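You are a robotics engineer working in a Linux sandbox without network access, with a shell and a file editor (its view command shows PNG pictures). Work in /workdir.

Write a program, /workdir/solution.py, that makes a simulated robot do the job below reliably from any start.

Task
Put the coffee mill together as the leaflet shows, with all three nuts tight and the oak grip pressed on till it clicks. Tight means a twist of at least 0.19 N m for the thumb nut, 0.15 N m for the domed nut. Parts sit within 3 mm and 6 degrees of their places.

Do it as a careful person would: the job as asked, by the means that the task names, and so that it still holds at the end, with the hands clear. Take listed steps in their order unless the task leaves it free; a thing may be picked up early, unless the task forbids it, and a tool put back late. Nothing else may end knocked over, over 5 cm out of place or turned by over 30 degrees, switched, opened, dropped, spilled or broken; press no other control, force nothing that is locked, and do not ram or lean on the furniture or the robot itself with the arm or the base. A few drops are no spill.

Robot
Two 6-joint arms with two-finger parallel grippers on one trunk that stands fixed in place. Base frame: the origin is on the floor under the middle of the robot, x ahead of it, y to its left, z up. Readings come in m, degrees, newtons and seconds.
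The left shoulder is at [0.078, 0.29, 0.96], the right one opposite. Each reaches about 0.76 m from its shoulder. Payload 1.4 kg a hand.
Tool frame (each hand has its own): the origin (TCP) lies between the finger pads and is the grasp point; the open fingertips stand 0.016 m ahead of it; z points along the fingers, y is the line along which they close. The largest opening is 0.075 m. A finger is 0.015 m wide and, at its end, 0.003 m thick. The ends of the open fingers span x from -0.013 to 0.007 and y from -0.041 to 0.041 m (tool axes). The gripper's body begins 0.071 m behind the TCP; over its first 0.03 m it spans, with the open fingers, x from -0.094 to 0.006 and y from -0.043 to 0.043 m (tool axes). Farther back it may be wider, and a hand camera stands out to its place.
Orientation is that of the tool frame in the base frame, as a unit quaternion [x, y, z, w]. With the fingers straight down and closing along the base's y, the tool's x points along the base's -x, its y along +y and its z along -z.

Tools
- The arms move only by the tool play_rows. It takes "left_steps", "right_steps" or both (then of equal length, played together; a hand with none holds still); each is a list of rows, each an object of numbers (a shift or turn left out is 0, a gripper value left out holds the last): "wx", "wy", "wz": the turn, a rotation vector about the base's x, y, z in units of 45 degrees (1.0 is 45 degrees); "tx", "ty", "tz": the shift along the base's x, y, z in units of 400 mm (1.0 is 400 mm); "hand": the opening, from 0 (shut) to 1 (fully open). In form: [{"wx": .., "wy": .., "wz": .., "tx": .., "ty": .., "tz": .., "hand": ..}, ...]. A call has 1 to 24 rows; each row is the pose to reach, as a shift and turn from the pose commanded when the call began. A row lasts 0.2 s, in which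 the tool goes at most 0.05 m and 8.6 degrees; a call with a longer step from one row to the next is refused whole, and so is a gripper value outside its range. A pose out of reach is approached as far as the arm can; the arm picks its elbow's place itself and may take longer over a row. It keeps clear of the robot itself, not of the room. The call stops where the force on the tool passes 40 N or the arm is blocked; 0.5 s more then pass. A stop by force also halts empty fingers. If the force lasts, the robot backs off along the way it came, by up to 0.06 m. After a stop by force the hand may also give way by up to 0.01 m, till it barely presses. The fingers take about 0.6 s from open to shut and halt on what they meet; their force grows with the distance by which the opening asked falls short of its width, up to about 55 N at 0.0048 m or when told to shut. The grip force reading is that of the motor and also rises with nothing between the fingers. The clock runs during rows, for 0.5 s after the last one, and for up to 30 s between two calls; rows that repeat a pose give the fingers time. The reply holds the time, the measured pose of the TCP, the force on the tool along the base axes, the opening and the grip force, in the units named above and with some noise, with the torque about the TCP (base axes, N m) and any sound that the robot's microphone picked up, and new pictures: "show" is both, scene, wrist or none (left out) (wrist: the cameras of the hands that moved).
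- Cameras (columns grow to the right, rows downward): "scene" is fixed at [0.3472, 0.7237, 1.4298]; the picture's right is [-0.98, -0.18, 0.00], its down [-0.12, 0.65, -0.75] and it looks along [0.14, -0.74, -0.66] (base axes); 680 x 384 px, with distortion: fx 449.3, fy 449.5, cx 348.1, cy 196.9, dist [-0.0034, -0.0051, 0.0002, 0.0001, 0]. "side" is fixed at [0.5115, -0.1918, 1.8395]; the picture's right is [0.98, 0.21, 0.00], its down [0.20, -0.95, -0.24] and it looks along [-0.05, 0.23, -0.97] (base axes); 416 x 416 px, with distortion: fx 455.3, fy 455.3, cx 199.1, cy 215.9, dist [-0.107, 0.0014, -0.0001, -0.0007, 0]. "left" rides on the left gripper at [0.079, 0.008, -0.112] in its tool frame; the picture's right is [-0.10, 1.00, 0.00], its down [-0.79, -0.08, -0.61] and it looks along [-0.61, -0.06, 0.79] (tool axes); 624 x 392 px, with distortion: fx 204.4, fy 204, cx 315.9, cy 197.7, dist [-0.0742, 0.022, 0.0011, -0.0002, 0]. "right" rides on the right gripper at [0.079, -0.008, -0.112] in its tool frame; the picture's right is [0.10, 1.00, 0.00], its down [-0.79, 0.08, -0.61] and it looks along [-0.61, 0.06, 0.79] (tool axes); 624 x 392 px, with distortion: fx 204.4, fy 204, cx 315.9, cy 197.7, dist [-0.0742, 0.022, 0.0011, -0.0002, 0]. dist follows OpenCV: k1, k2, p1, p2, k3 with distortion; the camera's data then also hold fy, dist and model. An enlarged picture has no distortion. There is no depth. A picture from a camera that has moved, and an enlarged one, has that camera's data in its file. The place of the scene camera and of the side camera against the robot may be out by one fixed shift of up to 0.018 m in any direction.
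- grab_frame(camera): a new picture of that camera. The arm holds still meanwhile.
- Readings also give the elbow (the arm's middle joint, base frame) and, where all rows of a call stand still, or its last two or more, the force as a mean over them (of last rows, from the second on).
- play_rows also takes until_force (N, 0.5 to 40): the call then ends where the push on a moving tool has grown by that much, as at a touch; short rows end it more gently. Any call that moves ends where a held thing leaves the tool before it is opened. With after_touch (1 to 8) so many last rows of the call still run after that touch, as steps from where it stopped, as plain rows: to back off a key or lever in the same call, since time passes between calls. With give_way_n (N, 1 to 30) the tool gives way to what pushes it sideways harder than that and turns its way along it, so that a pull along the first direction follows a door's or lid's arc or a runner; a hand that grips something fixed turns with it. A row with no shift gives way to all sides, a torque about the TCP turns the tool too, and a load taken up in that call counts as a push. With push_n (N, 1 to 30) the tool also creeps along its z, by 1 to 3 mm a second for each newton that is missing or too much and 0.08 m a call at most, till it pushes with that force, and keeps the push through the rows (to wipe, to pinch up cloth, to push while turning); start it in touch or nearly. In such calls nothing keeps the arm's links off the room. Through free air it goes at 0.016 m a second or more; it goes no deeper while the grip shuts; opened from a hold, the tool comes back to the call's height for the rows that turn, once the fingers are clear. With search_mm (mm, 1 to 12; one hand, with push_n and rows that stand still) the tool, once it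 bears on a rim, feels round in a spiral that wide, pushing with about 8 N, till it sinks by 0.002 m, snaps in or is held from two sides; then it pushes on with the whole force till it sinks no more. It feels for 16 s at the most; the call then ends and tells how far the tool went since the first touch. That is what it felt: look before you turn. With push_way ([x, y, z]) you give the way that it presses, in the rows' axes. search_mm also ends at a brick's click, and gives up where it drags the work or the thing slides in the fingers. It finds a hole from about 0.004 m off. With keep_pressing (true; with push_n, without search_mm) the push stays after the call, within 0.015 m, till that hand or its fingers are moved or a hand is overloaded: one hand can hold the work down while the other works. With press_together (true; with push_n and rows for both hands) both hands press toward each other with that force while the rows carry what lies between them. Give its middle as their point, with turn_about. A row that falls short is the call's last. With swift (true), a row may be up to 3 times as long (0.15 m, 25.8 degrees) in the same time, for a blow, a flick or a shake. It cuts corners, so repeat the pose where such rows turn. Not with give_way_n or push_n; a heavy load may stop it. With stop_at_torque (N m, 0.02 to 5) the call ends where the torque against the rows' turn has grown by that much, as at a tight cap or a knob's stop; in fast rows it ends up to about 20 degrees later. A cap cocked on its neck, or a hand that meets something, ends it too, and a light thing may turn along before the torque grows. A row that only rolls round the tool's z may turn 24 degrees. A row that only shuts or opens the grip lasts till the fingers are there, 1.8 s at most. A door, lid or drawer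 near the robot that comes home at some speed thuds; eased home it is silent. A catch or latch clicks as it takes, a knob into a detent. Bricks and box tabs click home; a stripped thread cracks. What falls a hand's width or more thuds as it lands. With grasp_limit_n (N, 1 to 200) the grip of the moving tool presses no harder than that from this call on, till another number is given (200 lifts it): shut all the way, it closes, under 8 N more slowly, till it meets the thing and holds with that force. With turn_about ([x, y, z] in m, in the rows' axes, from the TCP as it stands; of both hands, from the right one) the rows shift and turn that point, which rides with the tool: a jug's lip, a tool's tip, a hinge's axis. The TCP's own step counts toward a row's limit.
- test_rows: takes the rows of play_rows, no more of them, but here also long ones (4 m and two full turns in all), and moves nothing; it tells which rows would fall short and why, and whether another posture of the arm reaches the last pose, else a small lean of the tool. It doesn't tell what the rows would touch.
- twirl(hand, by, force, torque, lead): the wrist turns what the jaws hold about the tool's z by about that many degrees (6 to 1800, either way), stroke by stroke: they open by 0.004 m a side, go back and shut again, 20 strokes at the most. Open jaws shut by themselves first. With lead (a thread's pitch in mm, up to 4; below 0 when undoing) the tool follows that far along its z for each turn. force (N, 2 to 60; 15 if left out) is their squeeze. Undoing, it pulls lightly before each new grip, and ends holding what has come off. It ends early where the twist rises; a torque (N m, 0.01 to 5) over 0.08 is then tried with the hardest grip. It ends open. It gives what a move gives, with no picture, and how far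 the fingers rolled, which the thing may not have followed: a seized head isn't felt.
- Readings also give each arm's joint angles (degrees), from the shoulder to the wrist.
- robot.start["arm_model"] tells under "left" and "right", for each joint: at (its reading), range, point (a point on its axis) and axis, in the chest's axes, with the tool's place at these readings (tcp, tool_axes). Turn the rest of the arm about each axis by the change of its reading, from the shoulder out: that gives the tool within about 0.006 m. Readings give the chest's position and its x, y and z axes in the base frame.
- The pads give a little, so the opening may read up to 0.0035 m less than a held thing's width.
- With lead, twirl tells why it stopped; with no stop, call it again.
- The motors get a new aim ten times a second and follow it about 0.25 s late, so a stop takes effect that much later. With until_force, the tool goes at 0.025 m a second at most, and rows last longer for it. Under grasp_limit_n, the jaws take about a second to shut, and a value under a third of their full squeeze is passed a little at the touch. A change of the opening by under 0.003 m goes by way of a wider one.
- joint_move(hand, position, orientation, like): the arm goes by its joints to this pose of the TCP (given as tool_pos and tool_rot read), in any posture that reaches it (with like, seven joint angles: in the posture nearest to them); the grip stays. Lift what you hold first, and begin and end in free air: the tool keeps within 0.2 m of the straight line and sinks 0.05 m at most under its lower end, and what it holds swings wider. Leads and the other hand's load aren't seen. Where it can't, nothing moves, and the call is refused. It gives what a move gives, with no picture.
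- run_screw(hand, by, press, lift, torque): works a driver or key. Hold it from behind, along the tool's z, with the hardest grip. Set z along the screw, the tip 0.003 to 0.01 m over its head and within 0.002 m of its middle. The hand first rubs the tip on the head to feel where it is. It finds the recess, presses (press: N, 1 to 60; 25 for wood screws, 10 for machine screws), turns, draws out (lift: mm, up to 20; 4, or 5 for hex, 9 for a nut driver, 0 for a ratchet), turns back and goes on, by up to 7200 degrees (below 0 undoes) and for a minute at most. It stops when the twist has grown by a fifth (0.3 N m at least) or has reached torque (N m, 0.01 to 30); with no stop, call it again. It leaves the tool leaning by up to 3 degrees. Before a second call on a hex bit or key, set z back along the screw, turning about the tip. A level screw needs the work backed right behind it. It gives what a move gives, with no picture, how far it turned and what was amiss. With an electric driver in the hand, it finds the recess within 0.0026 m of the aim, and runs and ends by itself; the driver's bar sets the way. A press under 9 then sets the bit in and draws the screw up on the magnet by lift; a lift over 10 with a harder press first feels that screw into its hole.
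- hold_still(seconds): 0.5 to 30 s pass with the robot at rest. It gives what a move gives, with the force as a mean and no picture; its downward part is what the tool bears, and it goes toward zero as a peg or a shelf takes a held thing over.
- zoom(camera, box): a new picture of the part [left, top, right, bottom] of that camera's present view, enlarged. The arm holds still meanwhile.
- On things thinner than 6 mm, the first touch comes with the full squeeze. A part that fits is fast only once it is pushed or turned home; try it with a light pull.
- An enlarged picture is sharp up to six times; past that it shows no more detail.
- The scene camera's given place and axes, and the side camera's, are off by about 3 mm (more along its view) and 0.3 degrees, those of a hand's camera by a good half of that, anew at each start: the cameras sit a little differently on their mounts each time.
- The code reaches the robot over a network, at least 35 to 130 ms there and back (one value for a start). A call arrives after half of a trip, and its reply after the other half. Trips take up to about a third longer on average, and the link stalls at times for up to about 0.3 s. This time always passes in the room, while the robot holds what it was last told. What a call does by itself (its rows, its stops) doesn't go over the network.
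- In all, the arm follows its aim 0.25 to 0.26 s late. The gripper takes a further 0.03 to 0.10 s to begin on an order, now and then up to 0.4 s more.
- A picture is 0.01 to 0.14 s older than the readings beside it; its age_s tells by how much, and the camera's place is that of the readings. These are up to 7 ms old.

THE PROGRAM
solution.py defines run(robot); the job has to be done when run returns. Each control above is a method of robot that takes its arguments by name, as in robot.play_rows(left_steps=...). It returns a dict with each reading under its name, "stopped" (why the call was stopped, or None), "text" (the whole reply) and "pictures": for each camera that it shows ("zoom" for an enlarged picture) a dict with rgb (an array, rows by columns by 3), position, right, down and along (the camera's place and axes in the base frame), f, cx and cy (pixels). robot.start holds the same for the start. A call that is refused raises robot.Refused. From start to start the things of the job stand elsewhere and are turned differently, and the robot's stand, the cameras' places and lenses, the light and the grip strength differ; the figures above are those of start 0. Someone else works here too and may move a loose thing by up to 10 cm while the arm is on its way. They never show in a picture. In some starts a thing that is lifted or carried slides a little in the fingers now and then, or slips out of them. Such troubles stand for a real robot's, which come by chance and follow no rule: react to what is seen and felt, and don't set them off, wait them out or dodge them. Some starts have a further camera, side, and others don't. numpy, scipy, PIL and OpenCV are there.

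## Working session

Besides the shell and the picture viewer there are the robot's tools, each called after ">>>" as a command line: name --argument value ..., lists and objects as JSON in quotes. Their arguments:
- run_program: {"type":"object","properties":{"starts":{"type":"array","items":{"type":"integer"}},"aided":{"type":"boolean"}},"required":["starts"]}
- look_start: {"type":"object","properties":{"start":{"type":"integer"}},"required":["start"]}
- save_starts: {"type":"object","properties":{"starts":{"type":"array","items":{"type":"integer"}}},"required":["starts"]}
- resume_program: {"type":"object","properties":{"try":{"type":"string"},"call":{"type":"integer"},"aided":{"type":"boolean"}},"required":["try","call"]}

Start 0 reads:
t: 0.0
left_tool_pos: [0.2991, 0.145, 1.0086]
left_tool_rot: [0.002, 1.0, -0.004, -0.001]
left_force: [0.4, 0.0, 1.0]
left_ft_torque: [0.01, 0.02, -0.03]
left_opening: 0.075
left_grip_force: 0.1
left_joint angles: [28.5, 11.3, 0.0, 85.6, 82.9, 89.6, 28.3]
left_elbow: [0.123, 0.2661, 1.219]
right_tool_pos: [0.261, -0.4627, 1.006]
right_tool_rot: [0.002, 1.0, -0.007, -0.001]
right_force: [-0.7, -0.8, -0.3]
right_ft_torque: [0.02, 0.0, -0.02]
right_opening: 0.075
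right_grip_force: 0.0
right_joint angles: [-33.2, 4.6, 0.0, 93.9, 81.1, 90.7, -33.1]
right_elbow: [0.0946, -0.323, 1.223]
chest position: [-0.0002, -0.0001, 0.96]
chest axes: [[1.0, 0.0004, 0.0], [-0.0004, 1.0, 0.0], [0.0, 0.0, 1.0]]
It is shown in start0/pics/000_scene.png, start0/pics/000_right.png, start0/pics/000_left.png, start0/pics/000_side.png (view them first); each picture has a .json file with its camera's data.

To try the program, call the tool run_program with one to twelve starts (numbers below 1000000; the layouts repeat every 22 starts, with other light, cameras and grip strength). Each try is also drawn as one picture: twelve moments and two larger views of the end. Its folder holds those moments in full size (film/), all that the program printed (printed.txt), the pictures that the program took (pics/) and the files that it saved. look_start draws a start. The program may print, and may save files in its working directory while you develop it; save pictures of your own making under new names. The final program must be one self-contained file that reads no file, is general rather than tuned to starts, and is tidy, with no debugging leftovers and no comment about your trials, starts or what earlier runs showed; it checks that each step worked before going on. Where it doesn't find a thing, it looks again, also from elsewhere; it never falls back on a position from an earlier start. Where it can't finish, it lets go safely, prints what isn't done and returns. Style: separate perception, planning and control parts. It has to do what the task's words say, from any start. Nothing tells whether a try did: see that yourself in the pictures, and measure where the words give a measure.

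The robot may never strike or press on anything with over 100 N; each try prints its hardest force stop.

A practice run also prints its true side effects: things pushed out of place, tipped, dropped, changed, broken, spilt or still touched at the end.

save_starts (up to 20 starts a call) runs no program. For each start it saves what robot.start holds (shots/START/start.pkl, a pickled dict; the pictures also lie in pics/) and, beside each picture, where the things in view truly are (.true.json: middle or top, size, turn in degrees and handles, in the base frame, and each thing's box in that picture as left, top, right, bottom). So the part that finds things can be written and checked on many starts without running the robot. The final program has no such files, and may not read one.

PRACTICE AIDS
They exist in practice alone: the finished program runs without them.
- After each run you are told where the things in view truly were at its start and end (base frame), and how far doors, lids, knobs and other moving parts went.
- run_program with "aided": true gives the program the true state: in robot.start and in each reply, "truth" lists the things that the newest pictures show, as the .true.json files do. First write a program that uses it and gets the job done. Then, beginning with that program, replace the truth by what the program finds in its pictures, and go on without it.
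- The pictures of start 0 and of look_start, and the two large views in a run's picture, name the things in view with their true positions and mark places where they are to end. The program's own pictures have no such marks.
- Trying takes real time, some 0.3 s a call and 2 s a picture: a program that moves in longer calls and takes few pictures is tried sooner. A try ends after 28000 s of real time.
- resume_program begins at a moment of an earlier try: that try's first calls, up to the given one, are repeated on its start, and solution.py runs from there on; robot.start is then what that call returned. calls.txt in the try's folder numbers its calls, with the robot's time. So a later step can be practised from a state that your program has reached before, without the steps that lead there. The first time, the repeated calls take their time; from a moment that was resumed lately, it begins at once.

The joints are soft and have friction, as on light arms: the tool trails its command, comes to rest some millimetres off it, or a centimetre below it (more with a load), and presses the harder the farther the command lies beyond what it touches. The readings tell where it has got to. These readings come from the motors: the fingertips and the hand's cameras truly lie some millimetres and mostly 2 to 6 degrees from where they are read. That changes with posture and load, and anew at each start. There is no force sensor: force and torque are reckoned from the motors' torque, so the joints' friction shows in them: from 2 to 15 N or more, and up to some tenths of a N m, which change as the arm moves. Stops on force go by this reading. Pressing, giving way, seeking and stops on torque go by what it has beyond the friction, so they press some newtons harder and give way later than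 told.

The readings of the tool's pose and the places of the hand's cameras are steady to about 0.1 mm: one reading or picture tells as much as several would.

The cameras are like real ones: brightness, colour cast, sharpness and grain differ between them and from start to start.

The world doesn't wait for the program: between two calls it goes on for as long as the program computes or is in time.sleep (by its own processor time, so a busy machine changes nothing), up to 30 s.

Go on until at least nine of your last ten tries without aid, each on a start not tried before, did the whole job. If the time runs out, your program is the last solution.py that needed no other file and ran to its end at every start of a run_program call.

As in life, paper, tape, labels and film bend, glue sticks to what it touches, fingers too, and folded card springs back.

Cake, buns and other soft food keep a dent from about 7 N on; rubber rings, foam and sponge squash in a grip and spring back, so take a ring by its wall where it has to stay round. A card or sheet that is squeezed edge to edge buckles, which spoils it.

```bash
cd /workdir; ls -laR . | head -60; nproc; free -g; python3 -c "import numpy, scipy, cv2, PIL; print(numpy.__version__, scipy.__version__, cv2.__version__, PIL.__version__)"; python3 --version
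```

```text
.:
total 16
drwxr-xr-x  4 agent agent 4096 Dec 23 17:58 .
drwxr-xr-x 22 root  root  4096 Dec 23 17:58 ..
drwxr-xr-x  2 agent agent 4096 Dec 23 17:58 pics
drwxr-xr-x  3 agent agent 4096 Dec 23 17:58 start0

./pics:
total 8
drwxr-xr-x 2 agent agent 4096 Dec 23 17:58 .
drwxr-xr-x 4 agent agent 4096 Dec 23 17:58 ..

./start0:
total 12
drwxr-xr-x 3 agent agent 4096 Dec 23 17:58 .
drwxr-xr-x 4 agent agent 4096 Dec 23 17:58 ..
drwxr-xr-x 2 agent agent 4096 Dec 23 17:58 pics

./start0/pics:
total 1336
drwxr-xr-x 2 agent agent   4096 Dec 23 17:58 .
drwxr-xr-x 3 agent agent   4096 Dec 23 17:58 ..
-rw-r--r-- 1 agent agent    277 Jan  1  1970 000_left.json
-rw-r--r-- 1 agent agent 352268 Jan  1  1970 000_left.png
-rw-r--r-- 1 agent agent    276 Jan  1  1970 000_right.json
-rw-r--r-- 1 agent agent 315242 Jan  1  1970 000_right.png
-rw-r--r-- 1 agent agent    277 Jan  1  1970 000_scene.json
-rw-r--r-- 1 agent agent 378961 Jan  1  1970 000_scene.png
-rw-r--r-- 1 agent agent    277 Jan  1  1970 000_side.json
-rw-r--r-- 1 agent agent 288101 Jan  1  1970 000_side.png
2
               total        used        free      shared  buff/cache   available
Mem:               3           0           3           0           0           3
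Swap:              0           0           0
2.3.5 1.16.1 4.12.0 12.3.0
Python 3.13.15
```

View /workdir/start0/pics/000_scene.png

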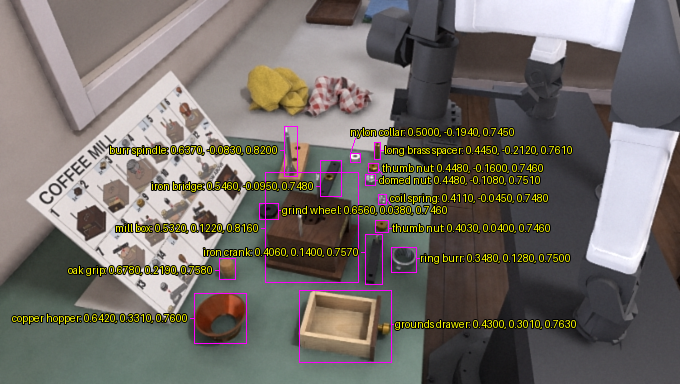

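View /workdir/start0/pics/000_right.png

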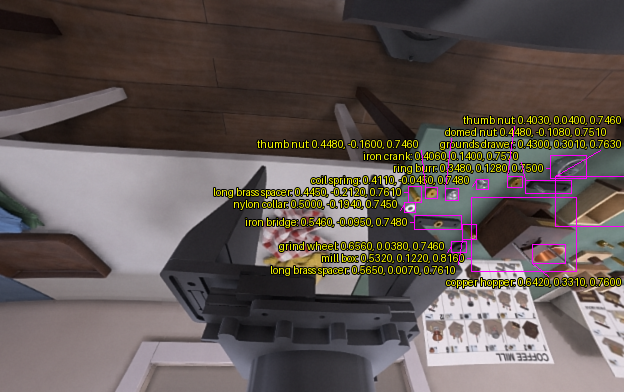

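View /workdir/start0/pics/000_left.png

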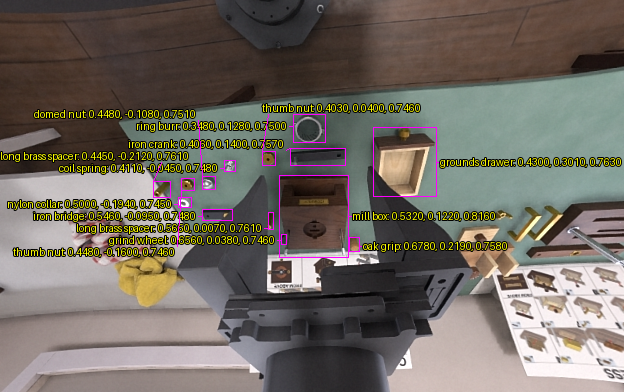

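View /workdir/start0/pics/000_side.png

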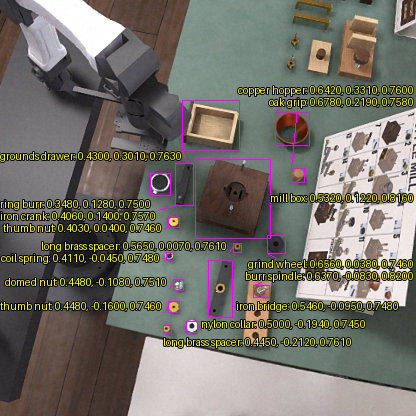

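```bash
cd /workdir; cat start0/pics/*.json; cat > solution.py <<'EOF'
import numpy as np
from PIL import Image
def run(robot):
    s = robot.start
    for k,v in s.items():
        if k!='pictures': print(k, v)
    print(dir(robot))
    for name,cam,box in [('l0','scene',[20,60,260,320]),('l1','scene',[20,130,160,270]),('l2','scene',[100,60,240,200]),('l3','scene',[80,180,220,320]),('l4','scene',[130,120,270,260]),
       ('s0','side',[290,100,416,310]),('s1','side',[310,100,416,206]),('s2','side',[300,200,416,316]),
       ('p0','scene',[250,110,420,290]),('p1','side',[140,150,310,350])]:
        r = robot.zoom(camera=cam, box=box)
        p = r['pictures']['zoom']
        print(name, {k:(v if k!='rgb' else v.shape) for k,v in p.items()}, r['text'])
        Image.fromarray(p['rgb']).save(name+'.png')
EOF
```

```text
{"position": [0.2202, 0.1537, 1.1206], "right": [0.1016, 0.9948, -0.0088], "down": [0.7871, -0.075, 0.6122], "along": [0.6083, -0.0691, -0.7906], "f": 204.4, "cx": 315.9, "cy": 197.7, "fy": 204.0, "dist": [-0.0742, 0.022, 0.0011, -0.0002, 0], "model": "radial", "age_s": 0.038}{"position": [0.1817, -0.4689, 1.1186], "right": [-0.0941, 0.9955, -0.0149], "down": [0.7877, 0.0836, 0.6103], "along": [0.6088, 0.0458, -0.792], "f": 204.4, "cx": 315.9, "cy": 197.7, "fy": 204.0, "dist": [-0.0742, 0.022, 0.0011, -0.0002, 0], "model": "radial", "age_s": 0.04}{"position": [0.3472, 0.7237, 1.4298], "right": [-0.9836, -0.1804, 0.0], "down": [-0.119, 0.6486, -0.7518], "along": [0.1356, -0.7395, -0.6594], "f": 449.3, "cx": 348.1, "cy": 196.9, "fy": 449.5, "dist": [-0.0034, -0.0051, 0.0002, 0.0001, 0], "model": "radial", "age_s": 0.027}{"position": [0.5115, -0.1918, 1.8395], "right": [0.9776, 0.2106, 0.0], "down": [0.2047, -0.9501, -0.2355], "along": [-0.0496, 0.2302, -0.9719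], "f": 455.3, "cx": 199.1, "cy": 215.9, "fy": 455.3, "dist": [-0.107, 0.0014, -0.0001, -0.0007, 0], "model": "radial", "age_s": 0.033}
```

>>> run_program --starts '[0]' --aided true

```text
start 0: the program ran to its end; ended at 1 s after 10 calls; force stops 0; side effects: none; picture: runs/001_start0/film.png
truly, at the start (base frame, m): mill box middle [0.532, 0.122, 0.816], turned -94.0 degrees; grounds drawer middle [0.43, 0.301, 0.763], turned -89.0 degrees; ring burr middle [0.348, 0.128, 0.75], turned 162.0 degrees; burr spindle middle [0.637, -0.083, 0.82], turned -84.0 degrees; copper hopper middle [0.642, 0.331, 0.76], turned -80.0 degrees; iron bridge middle [0.546, -0.095, 0.748], turned -93.0 degrees; coil spring middle [0.411, -0.045, 0.748], turned 158.0 degrees; grind wheel middle [0.656, 0.038, 0.746], turned 3.0 degrees; nylon collar middle [0.5, -0.194, 0.745], turned -66.0 degrees; iron crank middle [0.406, 0.14, 0.757], turned -91.0 degrees; long brass spacer middle [0.565, 0.007, 0.761], turned -93.0 degrees; long brass spacer middle [0.445, -0.212, 0.761], turned -110.0 degrees; domed nut middle [0.448, -0.108, 0.751], turned 55.0 degrees; oak grip middle [0.678, 0.219, 0.758], turned 115.0 degrees; thumb nut middle [0.403, 0.04, 0.746], turned -15.0 degrees; thumb nut middle [0.448, -0.16, 0.746], turned 114.0 degrees
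truly, at the end (base frame, m): mill box middle [0.532, 0.122, 0.816], turned -94.0 degrees; grounds drawer middle [0.43, 0.301, 0.763], turned -89.0 degrees; ring burr middle [0.348, 0.128, 0.75], turned 162.0 degrees; burr spindle middle [0.637, -0.083, 0.82], turned -84.0 degrees; copper hopper middle [0.642, 0.331, 0.76], turned -80.0 degrees; iron bridge middle [0.546, -0.095, 0.748], turned -93.0 degrees; coil spring middle [0.411, -0.045, 0.748], turned 158.0 degrees; grind wheel middle [0.656, 0.038, 0.746], turned 3.0 degrees; nylon collar middle [0.5, -0.194, 0.745], turned -66.0 degrees; iron crank middle [0.406, 0.14, 0.757], turned -91.0 degrees; long brass spacer middle [0.565, 0.007, 0.761], turned -93.0 degrees; long brass spacer middle [0.445, -0.212, 0.761], turned -110.0 degrees; domed nut middle [0.448, -0.108, 0.751], turned 55.0 degrees; oak grip middle [0.678, 0.219, 0.758], turned 115.0 degrees; thumb nut middle [0.403, 0.04, 0.746], turned -15.0 degrees; thumb nut middle [0.448, -0.16, 0.746], turned 114.0 degrees
 680, 3)} 2.74 times; it has an f, cx and cy of its own
l2 {'position': array([0.3472, 0.7237, 1.4298]), 'right': array([-0.9836, -0.1804,  0.    ]), 'down': array([-0.119 ,  0.6486, -0.7518]), 'along': array([ 0.1356, -0.7395, -0.6594]), 'f': 1233.1, 'cx': 829.6, 'cy': 376.4, 'age_s': 0.04, 'rgb': (385, 680, 3)} 2.74 times; it has an f, cx and cy of its own
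l3 {'position': array([0.3472, 0.7237, 1.4298]), 'right': array([-0.9836, -0.1804,  0.    ]), 'down': array([-0.119 ,  0.6486, -0.7518]), 'along': array([ 0.1356, -0.7395, -0.6594]), 'f': 1233.1, 'cx': 884.5, 'cy': 46.5, 'age_s': 0.043, 'rgb': (385, 680, 3)} 2.74 times; it has an f, cx and cy of its own
l4 {'position': array([0.3472, 0.7237, 1.4298]), 'right': array([-0.9836, -0.1804,  0.    ]), 'down': array([-0.119 ,  0.6486, -0.7518]), 'along': array([ 0.1356, -0.7395, -0.6594]), 'f': 1233.8, 'cx': 747.1, 'cy': 211.4, 'age_s': 0.036, 'rgb': (385, 680, 3)} 2.75 times; it has an f, cx and cy of its own
s0 {'position': array([ 0.5115, -0.1918,  1.8395]), 'right': array([0.9776, 0.2106, 0.    ]), 'down': array([ 0.2047, -0.9501, -0.2355]), 'along': array([-0.0496,  0.2302, -0.9719]), 'f': 872.4, 'cx': -25.1, 'cy': 229.7, 'age_s': 0.035, 'rgb': (416, 416, 3)} 1.92 times; it has an f, cx and cy of its own
s1 {'position': array([ 0.5115, -0.1918,  1.8395]), 'right': array([0.9776, 0.2106, 0.    ]), 'down': array([ 0.2047, -0.9501, -0.2355]), 'along': array([-0.0496,  0.2302, -0.9719]), 'f': 1677.1, 'cx': -411.5, 'cy': 447.2, 'age_s': 0.031, 'rgb': (416, 416, 3)} 3.68 times; it has an f, cx and cy of its own
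s2 {'position': array([ 0.5115, -0.1918,  1.8395]), 'right': array([0.9776, 0.2106, 0.    ]), 'down': array([ 0.2047, -0.9501, -0.2355]), 'along': array([-0.0496,  0.2302, -0.9719]), 'f': 1544.0, 'cx': -344.3, 'cy': 60.1, 'age_s': 0.028, 'rgb': (416, 416, 3)} 3.39 times; it has an f, cx and cy of its own
p0 {'position': array([0.3472, 0.7237, 1.4298]), 'right': array([-0.9836, -0.1804,  0.    ]), 'down': array([-0.119 ,  0.6486, -0.7518]), 'along': array([ 0.1356, -0.7395, -0.6594]), 'f': 961.0, 'cx': 368.0, 'cy': 185.7, 'age_s': 0.042, 'rgb': (385, 680, 3)} 2.14 times; it has an f, cx and cy of its own
p1 {'position': array([ 0.5115, -0.1918,  1.8395]), 'right': array([0.9776, 0.2106, 0.    ]), 'down': array([ 0.2047, -0.9501, -0.2355]), 'along': array([-0.0496,  0.2302, -0.9719]), 'f': 933.7, 'cx': 153.4, 'cy': 136.2, 'age_s': 0.027, 'rgb': (416, 416, 3)} 2.05 times; it has an f, cx and cy of its own
```

>>> save_starts --starts '[0,1,2,3,4,5,6,7,8,9,10,11,12,13,14,15,16,17,18,19]'

```text
shots/0: start.pkl, pics/000_scene.true.json, pics/000_right.true.json, pics/000_left.true.json, pics/000_side.true.json
shots/1: start.pkl, pics/000_scene.true.json, pics/000_right.true.json, pics/000_left.true.json, pics/000_side.true.json
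shots/2: start.pkl, pics/000_scene.true.json, pics/000_right.true.json, pics/000_left.true.json, pics/000_side.true.json
shots/3: start.pkl, pics/000_scene.true.json, pics/000_right.true.json, pics/000_left.true.json, pics/000_side.true.json
shots/4: start.pkl, pics/000_scene.true.json, pics/000_right.true.json, pics/000_left.true.json, pics/000_side.true.json
shots/5: start.pkl, pics/000_scene.true.json, pics/000_right.true.json, pics/000_left.true.json, pics/000_side.true.json
shots/6: start.pkl, pics/000_scene.true.json, pics/000_right.true.json, pics/000_left.true.json, pics/000_side.true.json
shots/7: start.pkl, pics/000_scene.true.json, pics/000_right.true.json, pics/000_left.true.json, pics/000_side.true.json
shots/8: start.pkl, pics/000_scene.true.json, pics/000_right.true.json, pics/000_left.true.json, pics/000_side.true.json
shots/9: start.pkl, pics/000_scene.true.json, pics/000_right.true.json, pics/000_left.true.json, pics/000_side.true.json
shots/10: start.pkl, pics/000_scene.true.json, pics/000_right.true.json, pics/000_left.true.json, pics/000_side.true.json
shots/11: start.pkl, pics/000_scene.true.json, pics/000_right.true.json, pics/000_left.true.json, pics/000_side.true.json
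shots/12: start.pkl, pics/000_scene.true.json, pics/000_right.true.json, pics/000_left.true.json, pics/000_side.true.json
shots/13: start.pkl, pics/000_scene.true.json, pics/000_right.true.json, pics/000_left.true.json, pics/000_side.true.json
shots/14: start.pkl, pics/000_scene.true.json, pics/000_right.true.json, pics/000_left.true.json, pics/000_side.true.json
shots/15: start.pkl, pics/000_scene.true.json, pics/000_right.true.json, pics/000_left.true.json, pics/000_side.true.json
shots/16: start.pkl, pics/000_scene.true.json, pics/000_right.true.json, pics/000_left.true.json, pics/000_side.true.json
shots/17: start.pkl, pics/000_scene.true.json, pics/000_right.true.json, pics/000_left.true.json, pics/000_side.true.json
shots/18: start.pkl, pics/000_scene.true.json, pics/000_right.true.json, pics/000_left.true.json, pics/000_side.true.json
shots/19: start.pkl, pics/000_scene.true.json, pics/000_right.true.json, pics/000_left.true.json, pics/000_side.true.json
```

```bash
cd /workdir; ls -R runs | head -80; head -c 7000 runs/001_start0/printed.txt; echo; cat shots/0/pics/000_side.true.json; cat runs/001_start0/calls.txt
```

```text
runs:
001_start0

runs/001_start0:
calls.txt
film
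film.png
l0.png
l1.png
l2.png
l3.png
l4.png
p0.png
p1.png
pics
printed.txt
s0.png
s1.png
s2.png
solution.py

runs/001_start0/film:
00_0s.png
01_0s.png
02_0s.png
03_0s.png
04_0s.png
05_0s.png
06_1s.png
07_1s.png
08_1s.png
09_1s.png
10_1s.png
11_1s.png

runs/001_start0/pics:
000_left.json
000_left.png
000_right.json
000_right.png
000_scene.json
000_scene.png
000_side.json
000_side.png
001_zoom.json
001_zoom.png
002_zoom.json
002_zoom.png
003_zoom.json
003_zoom.png
004_zoom.json
004_zoom.png
005_zoom.json
005_zoom.png
006_zoom.json
006_zoom.png
007_zoom.json
007_zoom.png
008_zoom.json
008_zoom.png
009_zoom.json
009_zoom.png
010_zoom.json
010_zoom.png
stopped None
text t: 0.0
left_tool_pos: [0.2991, 0.145, 1.0086]
left_tool_rot: [0.002, 1.0, -0.004, -0.001]
left_force: [0.4, 0.0, 1.0]
left_ft_torque: [0.01, 0.02, -0.03]
left_opening: 0.075
left_grip_force: 0.1
left_joint angles: [28.5, 11.3, 0.0, 85.6, 82.9, 89.6, 28.3]
left_elbow: [0.123, 0.2661, 1.219]
right_tool_pos: [0.261, -0.4627, 1.006]
right_tool_rot: [0.002, 1.0, -0.007, -0.001]
right_force: [-0.7, -0.8, -0.3]
right_ft_torque: [0.02, 0.0, -0.02]
right_opening: 0.075
right_grip_force: 0.0
right_joint angles: [-33.2, 4.6, 0.0, 93.9, 81.1, 90.7, -33.1]
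right_elbow: [0.0946, -0.323, 1.223]
chest position: [-0.0002, -0.0001, 0.96]
chest axes: [[1.0, 0.0004, 0.0], [-0.0004, 1.0, 0.0], [0.0, 0.0, 1.0]]
t 0.0
left_tool_pos [0.2991, 0.145, 1.0086]
left_tool_rot [0.002, 1.0, -0.004, -0.001]
left_force [0.4, 0.0, 1.0]
left_ft_torque [0.01, 0.02, -0.03]
left_opening 0.075
left_grip_force 0.1
left_joint angles [28.5, 11.3, 0.0, 85.6, 82.9, 89.6, 28.3]
left_elbow [0.123, 0.2661, 1.219]
right_tool_pos [0.261, -0.4627, 1.006]
right_tool_rot [0.002, 1.0, -0.007, -0.001]
right_force [-0.7, -0.8, -0.3]
right_ft_torque [0.02, 0.0, -0.02]
right_opening 0.075
right_grip_force 0.0
right_joint angles [-33.2, 4.6, 0.0, 93.9, 81.1, 90.7, -33.1]
right_elbow [0.0946, -0.323, 1.223]
chest position [-0.0002, -0.0001, 0.96]
chest axes [[1.0, 0.0004, 0.0], [-0.0004, 1.0, 0.0], [0.0, 0.0, 1.0]]
truth [{'name': 'mill box', 'centre': [0.532, 0.122, 0.816], 'size': [0.148, 0.152, 0.153], 'yaw': -94.0, 'tilt': 0, 'foot_top_z': [0.74, 0.893]}, {'name': 'grounds drawer', 'centre': [0.43, 0.301, 0.763], 'size': [0.1, 0.146, 0.046], 'yaw': -89.0, 'tilt': 0, 'foot_top_z': [0.74, 0.786]}, {'name': 'ring burr', 'centre': [0.348, 0.128, 0.75], 'size': [0.048, 0.058, 0.02], 'yaw': 162.0, 'tilt': 0, 'foot_top_z': [0.74, 0.76]}, {'name': 'burr spindle', 'centre': [0.637, -0.083, 0.82], 'size': [0.029, 0.028, 0.145], 'yaw': -84.0, 'tilt': 0, 'foot_top_z': [0.747, 0.892]}, {'name': 'copper hopper', 'centre': [0.642, 0.331, 0.76], 'size': [0.086, 0.084, 0.041], 'yaw': -80.0, 'tilt': 0, 'foot_top_z': [0.74, 0.781]}, {'name': 'iron bridge', 'centre': [0.546, -0.095, 0.748], 'size': [0.132, 0.024, 0.016], 'yaw': -93.0, 'tilt': 0, 'foot_top_z': [0.74, 0.756]}, {'name': 'coil spring', 'centre': [0.411, -0.045, 0.748], 'size': [0.018, 0.018, 0.016], 'yaw': 158.0, 'tilt':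 0, 'foot_top_z': [0.74, 0.756]}, {'name': 'grind wheel', 'centre': [0.656, 0.038, 0.746], 'size': [0.042, 0.04, 0.012], 'yaw': 3.0, 'tilt': 0, 'foot_top_z': [0.74, 0.752]}, {'name': 'nylon collar', 'centre': [0.5, -0.194, 0.745], 'size': [0.026, 0.025, 0.01], 'yaw': -66.0, 'tilt': 0, 'foot_top_z': [0.74, 0.75]}, {'name': 'iron crank', 'centre': [0.406, 0.14, 0.757], 'size': [0.108, 0.019, 0.034], 'yaw': -91.0, 'tilt': 0, 'foot_top_z': [0.74, 0.774]}, {'name': 'long brass spacer', 'centre': [0.565, 0.007, 0.761], 'size': [0.015, 0.014, 0.042], 'yaw': -93.0, 'tilt': 0, 'foot_top_z': [0.74, 0.782]}, {'name': 'long brass spacer', 'centre': [0.445, -0.212, 0.761], 'size': [0.015, 0.014, 0.042], 'yaw': -110.0, 'tilt': 0, 'foot_top_z': [0.74, 0.782]}, {'name': 'domed nut', 'centre': [0.448, -0.108, 0.751], 'size': [0.025, 0.024, 0.023], 'yaw': 55.0, 'tilt': 0, 'foot_top_z': [0.74, 0.763]}, {'name': 'oak grip', 'centre': [0.678, 0.219, 0.758], 'size': [0.027, 0.026, 0.037], 'yaw': 115.0, 'tilt': 0, 'foot_top_z': [0.74, 0.777]}, {'name': 'thumb nut', 'centre': [0.403, 0.04, 0.746], 'size': [0.025, 0.024, 0.012], 'yaw': -15.0, 'tilt': 0, 'foot_top_z': [0.74, 0.752]}, {'name': 'thumb nut', 'centre': [0.448, -0.16, 0.746], 'size': [0.025, 0.024, 0.012], 'yaw': 114.0, 'tilt': 0, 'foot_top_z': [0.74, 0.752]}]
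arm_model {'left': {'at': [28.5, 11.31, 0.0, 85.63, 82.89, 89.56, 28.29], 'range': [[-148.0, 173.0], [-88.0, 118.0], [0.0, 0.0], [2.0, 175.0], [-88.0, 88.0], [2.0, 178.0], [-118.0, 118.0]], 'point': [[0.06, 0.3, -0.0409], [0.0776, 0.2904, 0.0], [0.0776, 0.2904, 0.0], [0.1231, 0.2657, 0.2589], [0.3432, 0.1462, 0.2888], [0.3781, 0.1273, 0.2149], [0.3433, 0.1458, 0.1795]], 'axis': [[0.0, 0.0, -1.0], [0.4772, 0.8788, 0.0], [0.0, 0.0, 0.0], [0.4772, 0.8788, 0.0], [0.4772, 0.8788, 0.0], [0.8788, -0.4772, 0.0029], [0.0011, 0.0081, 1.0]], 'slides': [False, False, False, False, False, False, False], 'tcp': [0.2992, 0.1449, 0.0486], 'tool_axes': [[-1.0, 0.0038, 0.0011], [0.0038, 1.0, -0.0081], [-0.0011, -0.0081, -1.0]]}, 'right': {'at': [-33.24, 4.6, 0.0, 93.93, 81.07, 90.71, -33.07], 'range': [[-148.0, 173.0], [-88.0, 118.0], [0.0, 0.0], [2.0, 175.0], [-88.0, 88.0], [2.0, 178.0], [-118.0, 118.0]], 'point': [[0.06, -0.3, -0.0409], [0.0767, -0.3109, 0.0], [0.0767, -0.3109, 0.0], [0.0945, -0.3226, 0.2631], [0.3046, -0.4602, 0.2861], [0.338, -0.4822, 0.2124], [0.3049, -0.4611, 0.1769]], 'axis': [[0.0, 0.0, 1.0], [0.5482, 0.8364, 0.0], [0.0, 0.0, 0.0], [0.5482, 0.8364, 0.0], [0.5482, 0.8364, 0.0], [-0.8364, 0.5481, -0.007], [-0.0009, -0.0142, -0.9999]], 'slides': [False, False, False, False, False, False, False], 'tcp': [0.2608, -0.4628, 0.0459], 'tool_axes': [[-1.0, 0.0031, 0.0009], [0.003, 0.9999, -0.0142], [-0.0009, -0.0142, -0.9999]]}}
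['Refused', '__class__', '__delattr__', '__dict__', '__dir__', '__doc__', '__eq__', '__firstlineno__', '__format__', '__ge__', '__getattr__', '__getattribute__', '__getstate__', '__gt__', '__hash__', '__init__', '__init_subclass__', '__le__', '__lt__', '__module__', '__ne__', '__new__', '__reduce__', '__reduce_ex__', '__repr__', '__setattr__', '__sizeof__', '__static_attributes__', '__str__', '__subclasshook__', '__weakref__', '_answer', '_n', 'start']
l0 {'position': array([0.3472, 0.7237, 1.4298]), 'right': array([-0.9836, -0.1804,  0.    ]), 'down': array([-0.119 ,  0.6486, -0.7518]), 'along': array([ 0.1356, -0.7395, -0.6594]), 'f': 662.7, 'cx': 517.4, 'cy': 202.7, 'age_s': 0.043, 'rgb': (385, 680, 3)} 1.47 times; it has an f, cx and cy of its own
l1 {'position': array([0.3472, 0.7237, 1.4298]), 'right': array([-0.9836, -0.1804,  0.    ]), 'down': array([-0.119 ,  0.6486, -0.7518]), 'along': array([ 0.1356, -0.7395, -0.6594]), 'f': 1230.9, 'cx': 961.0, 'cy': 183.9, 'age_s': 0.047, 'rgb': (385, 680, 3)} 2.74 times; it has an f, cx and cy of its own
l2 {'position': array([0.3472, 0.7237, 1.4298]), 'right': array([-0.9836, -0.1804,  0.    ]), 'down': array([-0.119 ,  0.6486, -0.7518]), 'along': array([ 0.1356, -0.7395, -0.6594]), 'f': 1233.1, 'cx': 829.6, 'cy': 376.4, 'age_s': 0.04, 'rgb': (385, 680, 3)} 2.74 times; it has an f, cx and cy of its own
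l3 {'position': array([0.3472, 0.7237, 1.4298]), 'right': array([-0.9836, -0.1804,  0.    ]), 'down': array([-0.119 ,  0.6486, -0.7518]), 'along': array([ 0.1356, -0.7395, -0.6594]), 'f': 1233.1, 'cx': 884.5, 'cy': 46.5, 'age_s': 0.043, 'rgb': (385, 680, 3)} 2.74 times; it has an f, cx and cy of its own
l4 {'position': array([0.3472, 0.7237, 1.4298]), 'right': array([-0.9836, -0.1804,  0.    ]), 'down': array([-0.119 ,  0.6486, -0.7518]), 'along': array([ 0.1356, -0.7395, -0.6594]), 'f'
{"time_s": 0.0, "things": [{"name": "mill box", "centre": [0.532, 0.122, 0.816], "size": [0.148, 0.152, 0.153], "yaw": -94.0, "tilt": 0, "foot_top_z": [0.74, 0.893], "box": [195, 159, 270, 238]}, {"name": "grounds drawer", "centre": [0.43, 0.301, 0.763], "size": [0.1, 0.146, 0.046], "yaw": -89.0, "tilt": 0, "foot_top_z": [0.74, 0.786], "box": [182, 100, 239, 150]}, {"name": "ring burr", "centre": [0.348, 0.128, 0.75], "size": [0.048, 0.058, 0.02], "yaw": 162.0, "tilt": 0, "foot_top_z": [0.74, 0.76], "box": [150, 173, 170, 195]}, {"name": "burr spindle", "centre": [0.637, -0.083, 0.82], "size": [0.029, 0.028, 0.145], "yaw": -84.0, "tilt": 0, "foot_top_z": [0.747, 0.892], "box": [253, 285, 269, 297]}, {"name": "copper hopper", "centre": [0.642, 0.331, 0.76], "size": [0.086, 0.084, 0.041], "yaw": -80.0, "tilt": 0, "foot_top_z": [0.74, 0.781], "box": [275, 112, 309, 145]}, {"name": "iron bridge", "centre": [0.546, -0.095, 0.748], "size": [0.132, 0.024, 0.016], "yaw": -93.0, "tilt": 0, "foot_top_z": [0.74, 0.756], "box": [208, 260, 232, 317]}, {"name": "coil spring", "centre": [0.411, -0.045, 0.748], "size": [0.018, 0.018, 0.016], "yaw": 158.0, "tilt": 0, "foot_top_z": [0.74, 0.756], "box": [166, 252, 173, 260]}, {"name": "grind wheel", "centre": [0.656, 0.038, 0.746], "size": [0.042, 0.04, 0.012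], "yaw": 3.0, "tilt": 0, "foot_top_z": [0.74, 0.752], "box": [267, 235, 285, 253]}, {"name": "nylon collar", "centre": [0.5, -0.194, 0.745], "size": [0.026, 0.025, 0.01], "yaw": -66.0, "tilt": 0, "foot_top_z": [0.74, 0.75], "box": [186, 321, 197, 332]}, {"name": "iron crank", "centre": [0.406, 0.14, 0.757], "size": [0.108, 0.019, 0.034], "yaw": -91.0, "tilt": 0, "foot_top_z": [0.74, 0.774], "box": [175, 163, 193, 205]}, {"name": "long brass spacer", "centre": [0.565, 0.007, 0.761], "size": [0.015, 0.014, 0.042], "yaw": -93.0, "tilt": 0, "foot_top_z": [0.74, 0.782], "box": [233, 243, 241, 252]}, {"name": "long brass spacer", "centre": [0.445, -0.212, 0.761], "size": [0.015, 0.014, 0.042], "yaw": -110.0, "tilt": 0, "foot_top_z": [0.74, 0.782], "box": [163, 325, 171, 332]}, {"name": "domed nut", "centre": [0.448, -0.108, 0.751], "size": [0.025, 0.024, 0.023], "yaw": 55.0, "tilt": 0, "foot_top_z": [0.74, 0.763], "box": [173, 279, 183, 290]}, {"name": "oak grip", "centre": [0.678, 0.219, 0.758], "size": [0.027, 0.026, 0.037], "yaw": 115.0, "tilt": 0, "foot_top_z": [0.74, 0.777], "box": [291, 168, 304, 182]}, {"name": "thumb nut", "centre": [0.403, 0.04, 0.746], "size": [0.025, 0.024, 0.012], "yaw": -15.0, "tilt": 0, "foot_top_z": [0.74, 0.752], "box": [168, 217, 179, 227]}, {"name": "thumb nut", "centre": [0.448, -0.16, 0.746], "size": [0.025, 0.024, 0.012], "yaw": 114.0, "tilt": 0, "foot_top_z": [0.74, 0.752], "box": [168, 301, 179, 312]}]}1 0.1 s zoom
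2 0.2 s zoom
3 0.4 s zoom
4 0.6 s zoom
5 0.7 s zoom
6 0.9 s zoom
7 1.0 s zoom
8 1.1 s zoom
9 1.2 s zoom
10 1.4 s zoom
```

View /workdir/runs/001_start0/l0.png

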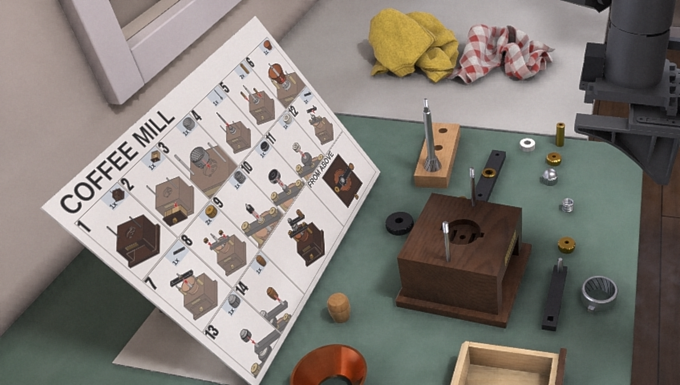

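View /workdir/runs/001_start0/s0.png

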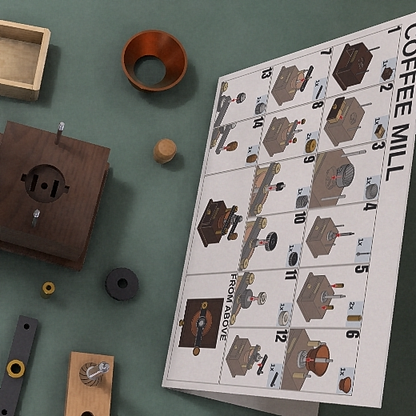

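View /workdir/runs/001_start0/p0.png

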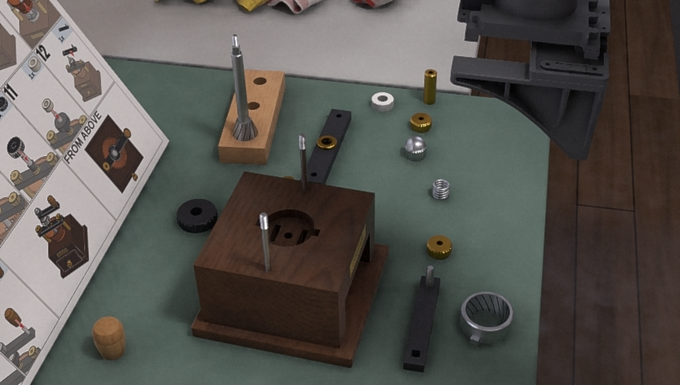

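View /workdir/runs/001_start0/film.png

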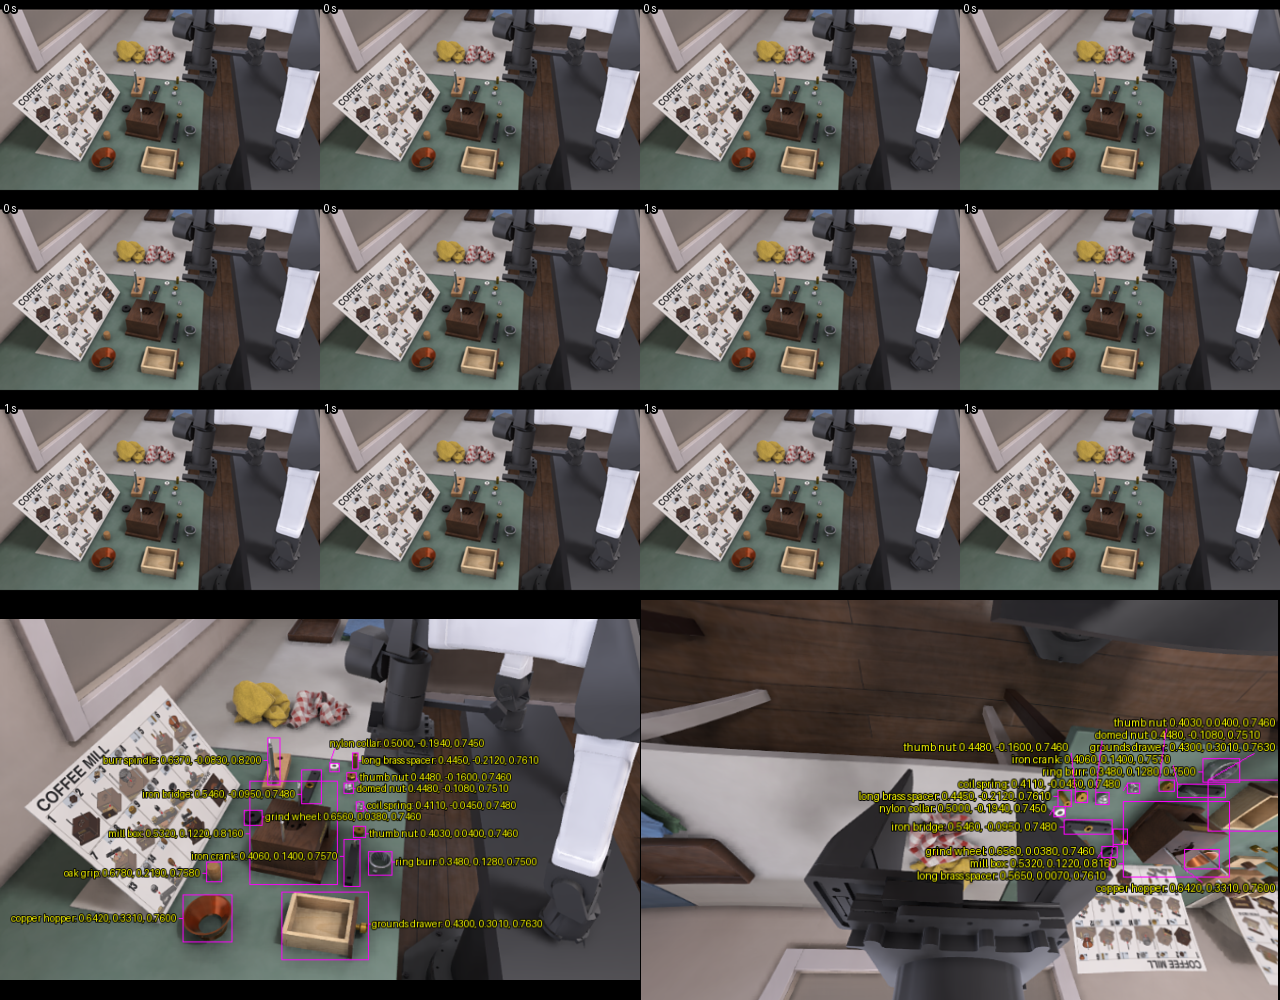

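```bash
cd /workdir; cat > solution.py <<'EOF'
import numpy as np, pickle
from PIL import Image
def run(robot):
    out=[]
    for x in range(20,240,100):
        for y in range(62,320,56):
            r = robot.zoom(camera='scene', box=[x,y,x+113,y+64]); out.append(('scene',r['pictures']['zoom']))
    for x in range(290,416,56):
        for y in range(110,320,60):
            xx=min(x,416-69)
            r = robot.zoom(camera='side', box=[xx,y,xx+69,y+69]); out.append(('side',r['pictures']['zoom']))
    for x in range(180,420,100):
        for y in range(115,360,56):
            r = robot.zoom(camera='scene', box=[x,y,x+113,y+64]); out.append(('parts',r['pictures']['zoom']))
    pickle.dump(out,open('z.pkl','wb'))
EOF
```

```text
(no output)
```

>>> run_program --starts '[0]' --aided true

```text
start 0: the program crashed; ended at 2 s after 32 calls; force stops 0; side effects: none; picture: runs/003_start0/film.png
truly, at the start (base frame, m): mill box middle [0.532, 0.122, 0.816], turned -94.0 degrees; grounds drawer middle [0.43, 0.301, 0.763], turned -89.0 degrees; ring burr middle [0.348, 0.128, 0.75], turned 162.0 degrees; burr spindle middle [0.637, -0.083, 0.82], turned -84.0 degrees; copper hopper middle [0.642, 0.331, 0.76], turned -80.0 degrees; iron bridge middle [0.546, -0.095, 0.748], turned -93.0 degrees; coil spring middle [0.411, -0.045, 0.748], turned 158.0 degrees; grind wheel middle [0.656, 0.038, 0.746], turned 3.0 degrees; nylon collar middle [0.5, -0.194, 0.745], turned -66.0 degrees; iron crank middle [0.406, 0.14, 0.757], turned -91.0 degrees; long brass spacer middle [0.565, 0.007, 0.761], turned -93.0 degrees; long brass spacer middle [0.445, -0.212, 0.761], turned -110.0 degrees; domed nut middle [0.448, -0.108, 0.751], turned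 55.0 degrees; oak grip middle [0.678, 0.219, 0.758], turned 115.0 degrees; thumb nut middle [0.403, 0.04, 0.746], turned -15.0 degrees; thumb nut middle [0.448, -0.16, 0.746], turned 114.0 degrees
truly, at the end (base frame, m): mill box middle [0.532, 0.122, 0.816], turned -94.0 degrees; grounds drawer middle [0.43, 0.301, 0.763], turned -89.0 degrees; ring burr middle [0.348, 0.128, 0.75], turned 162.0 degrees; burr spindle middle [0.637, -0.083, 0.82], turned -84.0 degrees; copper hopper middle [0.642, 0.331, 0.76], turned -80.0 degrees; iron bridge middle [0.546, -0.095, 0.748], turned -93.0 degrees; coil spring middle [0.411, -0.045, 0.748], turned 158.0 degrees; grind wheel middle [0.656, 0.038, 0.746], turned 3.0 degrees; nylon collar middle [0.5, -0.194, 0.745], turned -66.0 degrees; iron crank middle [0.406, 0.14, 0.757], turned -91.0 degrees; long brass spacer middle [0.565, 0.007, 0.761], turned -93.0 degrees; long brass spacer middle [0.445, -0.212, 0.761], turned -110.0 degrees; domed nut middle [0.448, -0.108, 0.751], turned 55.0 degrees; oak grip middle [0.678, 0.219, 0.758], turned 115.0 degrees; thumb nut middle [0.403, 0.04, 0.746], turned -15.0 degrees; thumb nut middle [0.448, -0.16, 0.746], turned 114.0 degrees
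Traceback (most recent call last):
  File "solution.py", line 14, in run
    r = robot.zoom(camera='scene', box=[x,y,x+113,y+64]); out.append(('parts',r['pictures']['zoom']))
Refused: 403 is not a number from 0 to 384
```

>>> save_starts --starts '[20,21]'

```text
shots/20: start.pkl, pics/000_scene.true.json, pics/000_right.true.json, pics/000_left.true.json, pics/000_side.true.json
shots/21: start.pkl, pics/000_scene.true.json, pics/000_right.true.json, pics/000_left.true.json, pics/000_side.true.json
```

```bash
cd /workdir; ls runs runs/003_start0/pics | head -20; cat runs/003_start0/pics/001_zoom.json; mkdir -p dev; cat > dev/leaf.py <<'EOF'
import numpy as np, cv2, json, glob
from PIL import Image
def load(p):
    j=json.load(open(p.replace('.png','.json'))); j['rgb']=np.array(Image.open(p).convert('RGB')); return j
fs=sorted(glob.glob('runs/003_start0/pics/*_zoom.png'))
P=[load(f) for f in fs]
def mosaic(ps,f,cx,cy,W,H):
    acc=np.zeros((H,W,3),np.uint8)
    for p in ps:
        s=f/p['f']
        M=np.array([[s,0,cx-s*p['cx']],[0,s,cy-s*p['cy']]])
        im=cv2.warpAffine(p['rgb'],M,(W,H),flags=cv2.INTER_CUBIC)
        m=cv2.warpAffine(np.ones(p['rgb'].shape[:2],np.uint8),M,(W,H),flags=cv2.INTER_NEAREST)
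        m=cv2.erode(m,np.ones((5,5),np.uint8))
        acc[m>0]=im[m>0]
    return acc
sc=P[:15]
m=mosaic(sc,449.3*6,348.1*6,196.9*6,680*6,384*6)
src=np.float32([[27,203],[174,70],[256,178],[170,321]])*6
dst=np.float32([[0,0],[2100,0],[2100,1480],[0,1480]])
Hm=cv2.getPerspectiveTransform(src,dst)
r=cv2.warpPerspective(m,Hm,(2100,1480),flags=cv2.INTER_CUBIC)
Image.fromarray(r).save('dev/leaf_scene.png')
sd=P[15:27]
m=mosaic(sd,455.3*6,199.1*6,215.9*6,460*6,416*6)
Image.fromarray(np.rot90(m[600:2000,1700:2700]).copy()).save('dev/leaf_side.png')
EOF
python3 dev/leaf.py
```

```text
runs:
001_start0
003_start0

runs/003_start0/pics:
000_left.json
000_left.png
000_right.json
000_right.png
000_scene.json
000_scene.png
000_side.json
000_side.png
001_zoom.json
001_zoom.png
002_zoom.json
002_zoom.png
003_zoom.json
003_zoom.png
004_zoom.json
{"position": [0.3472, 0.7237, 1.4298], "right": [-0.9836, -0.1804, 0.0], "down": [-0.119, 0.6486, -0.7518], "along": [0.1356, -0.7395, -0.6594], "f": 2675.7, "cx": 1962.5, "cy": 807.3, "age_s": 0.043}
```

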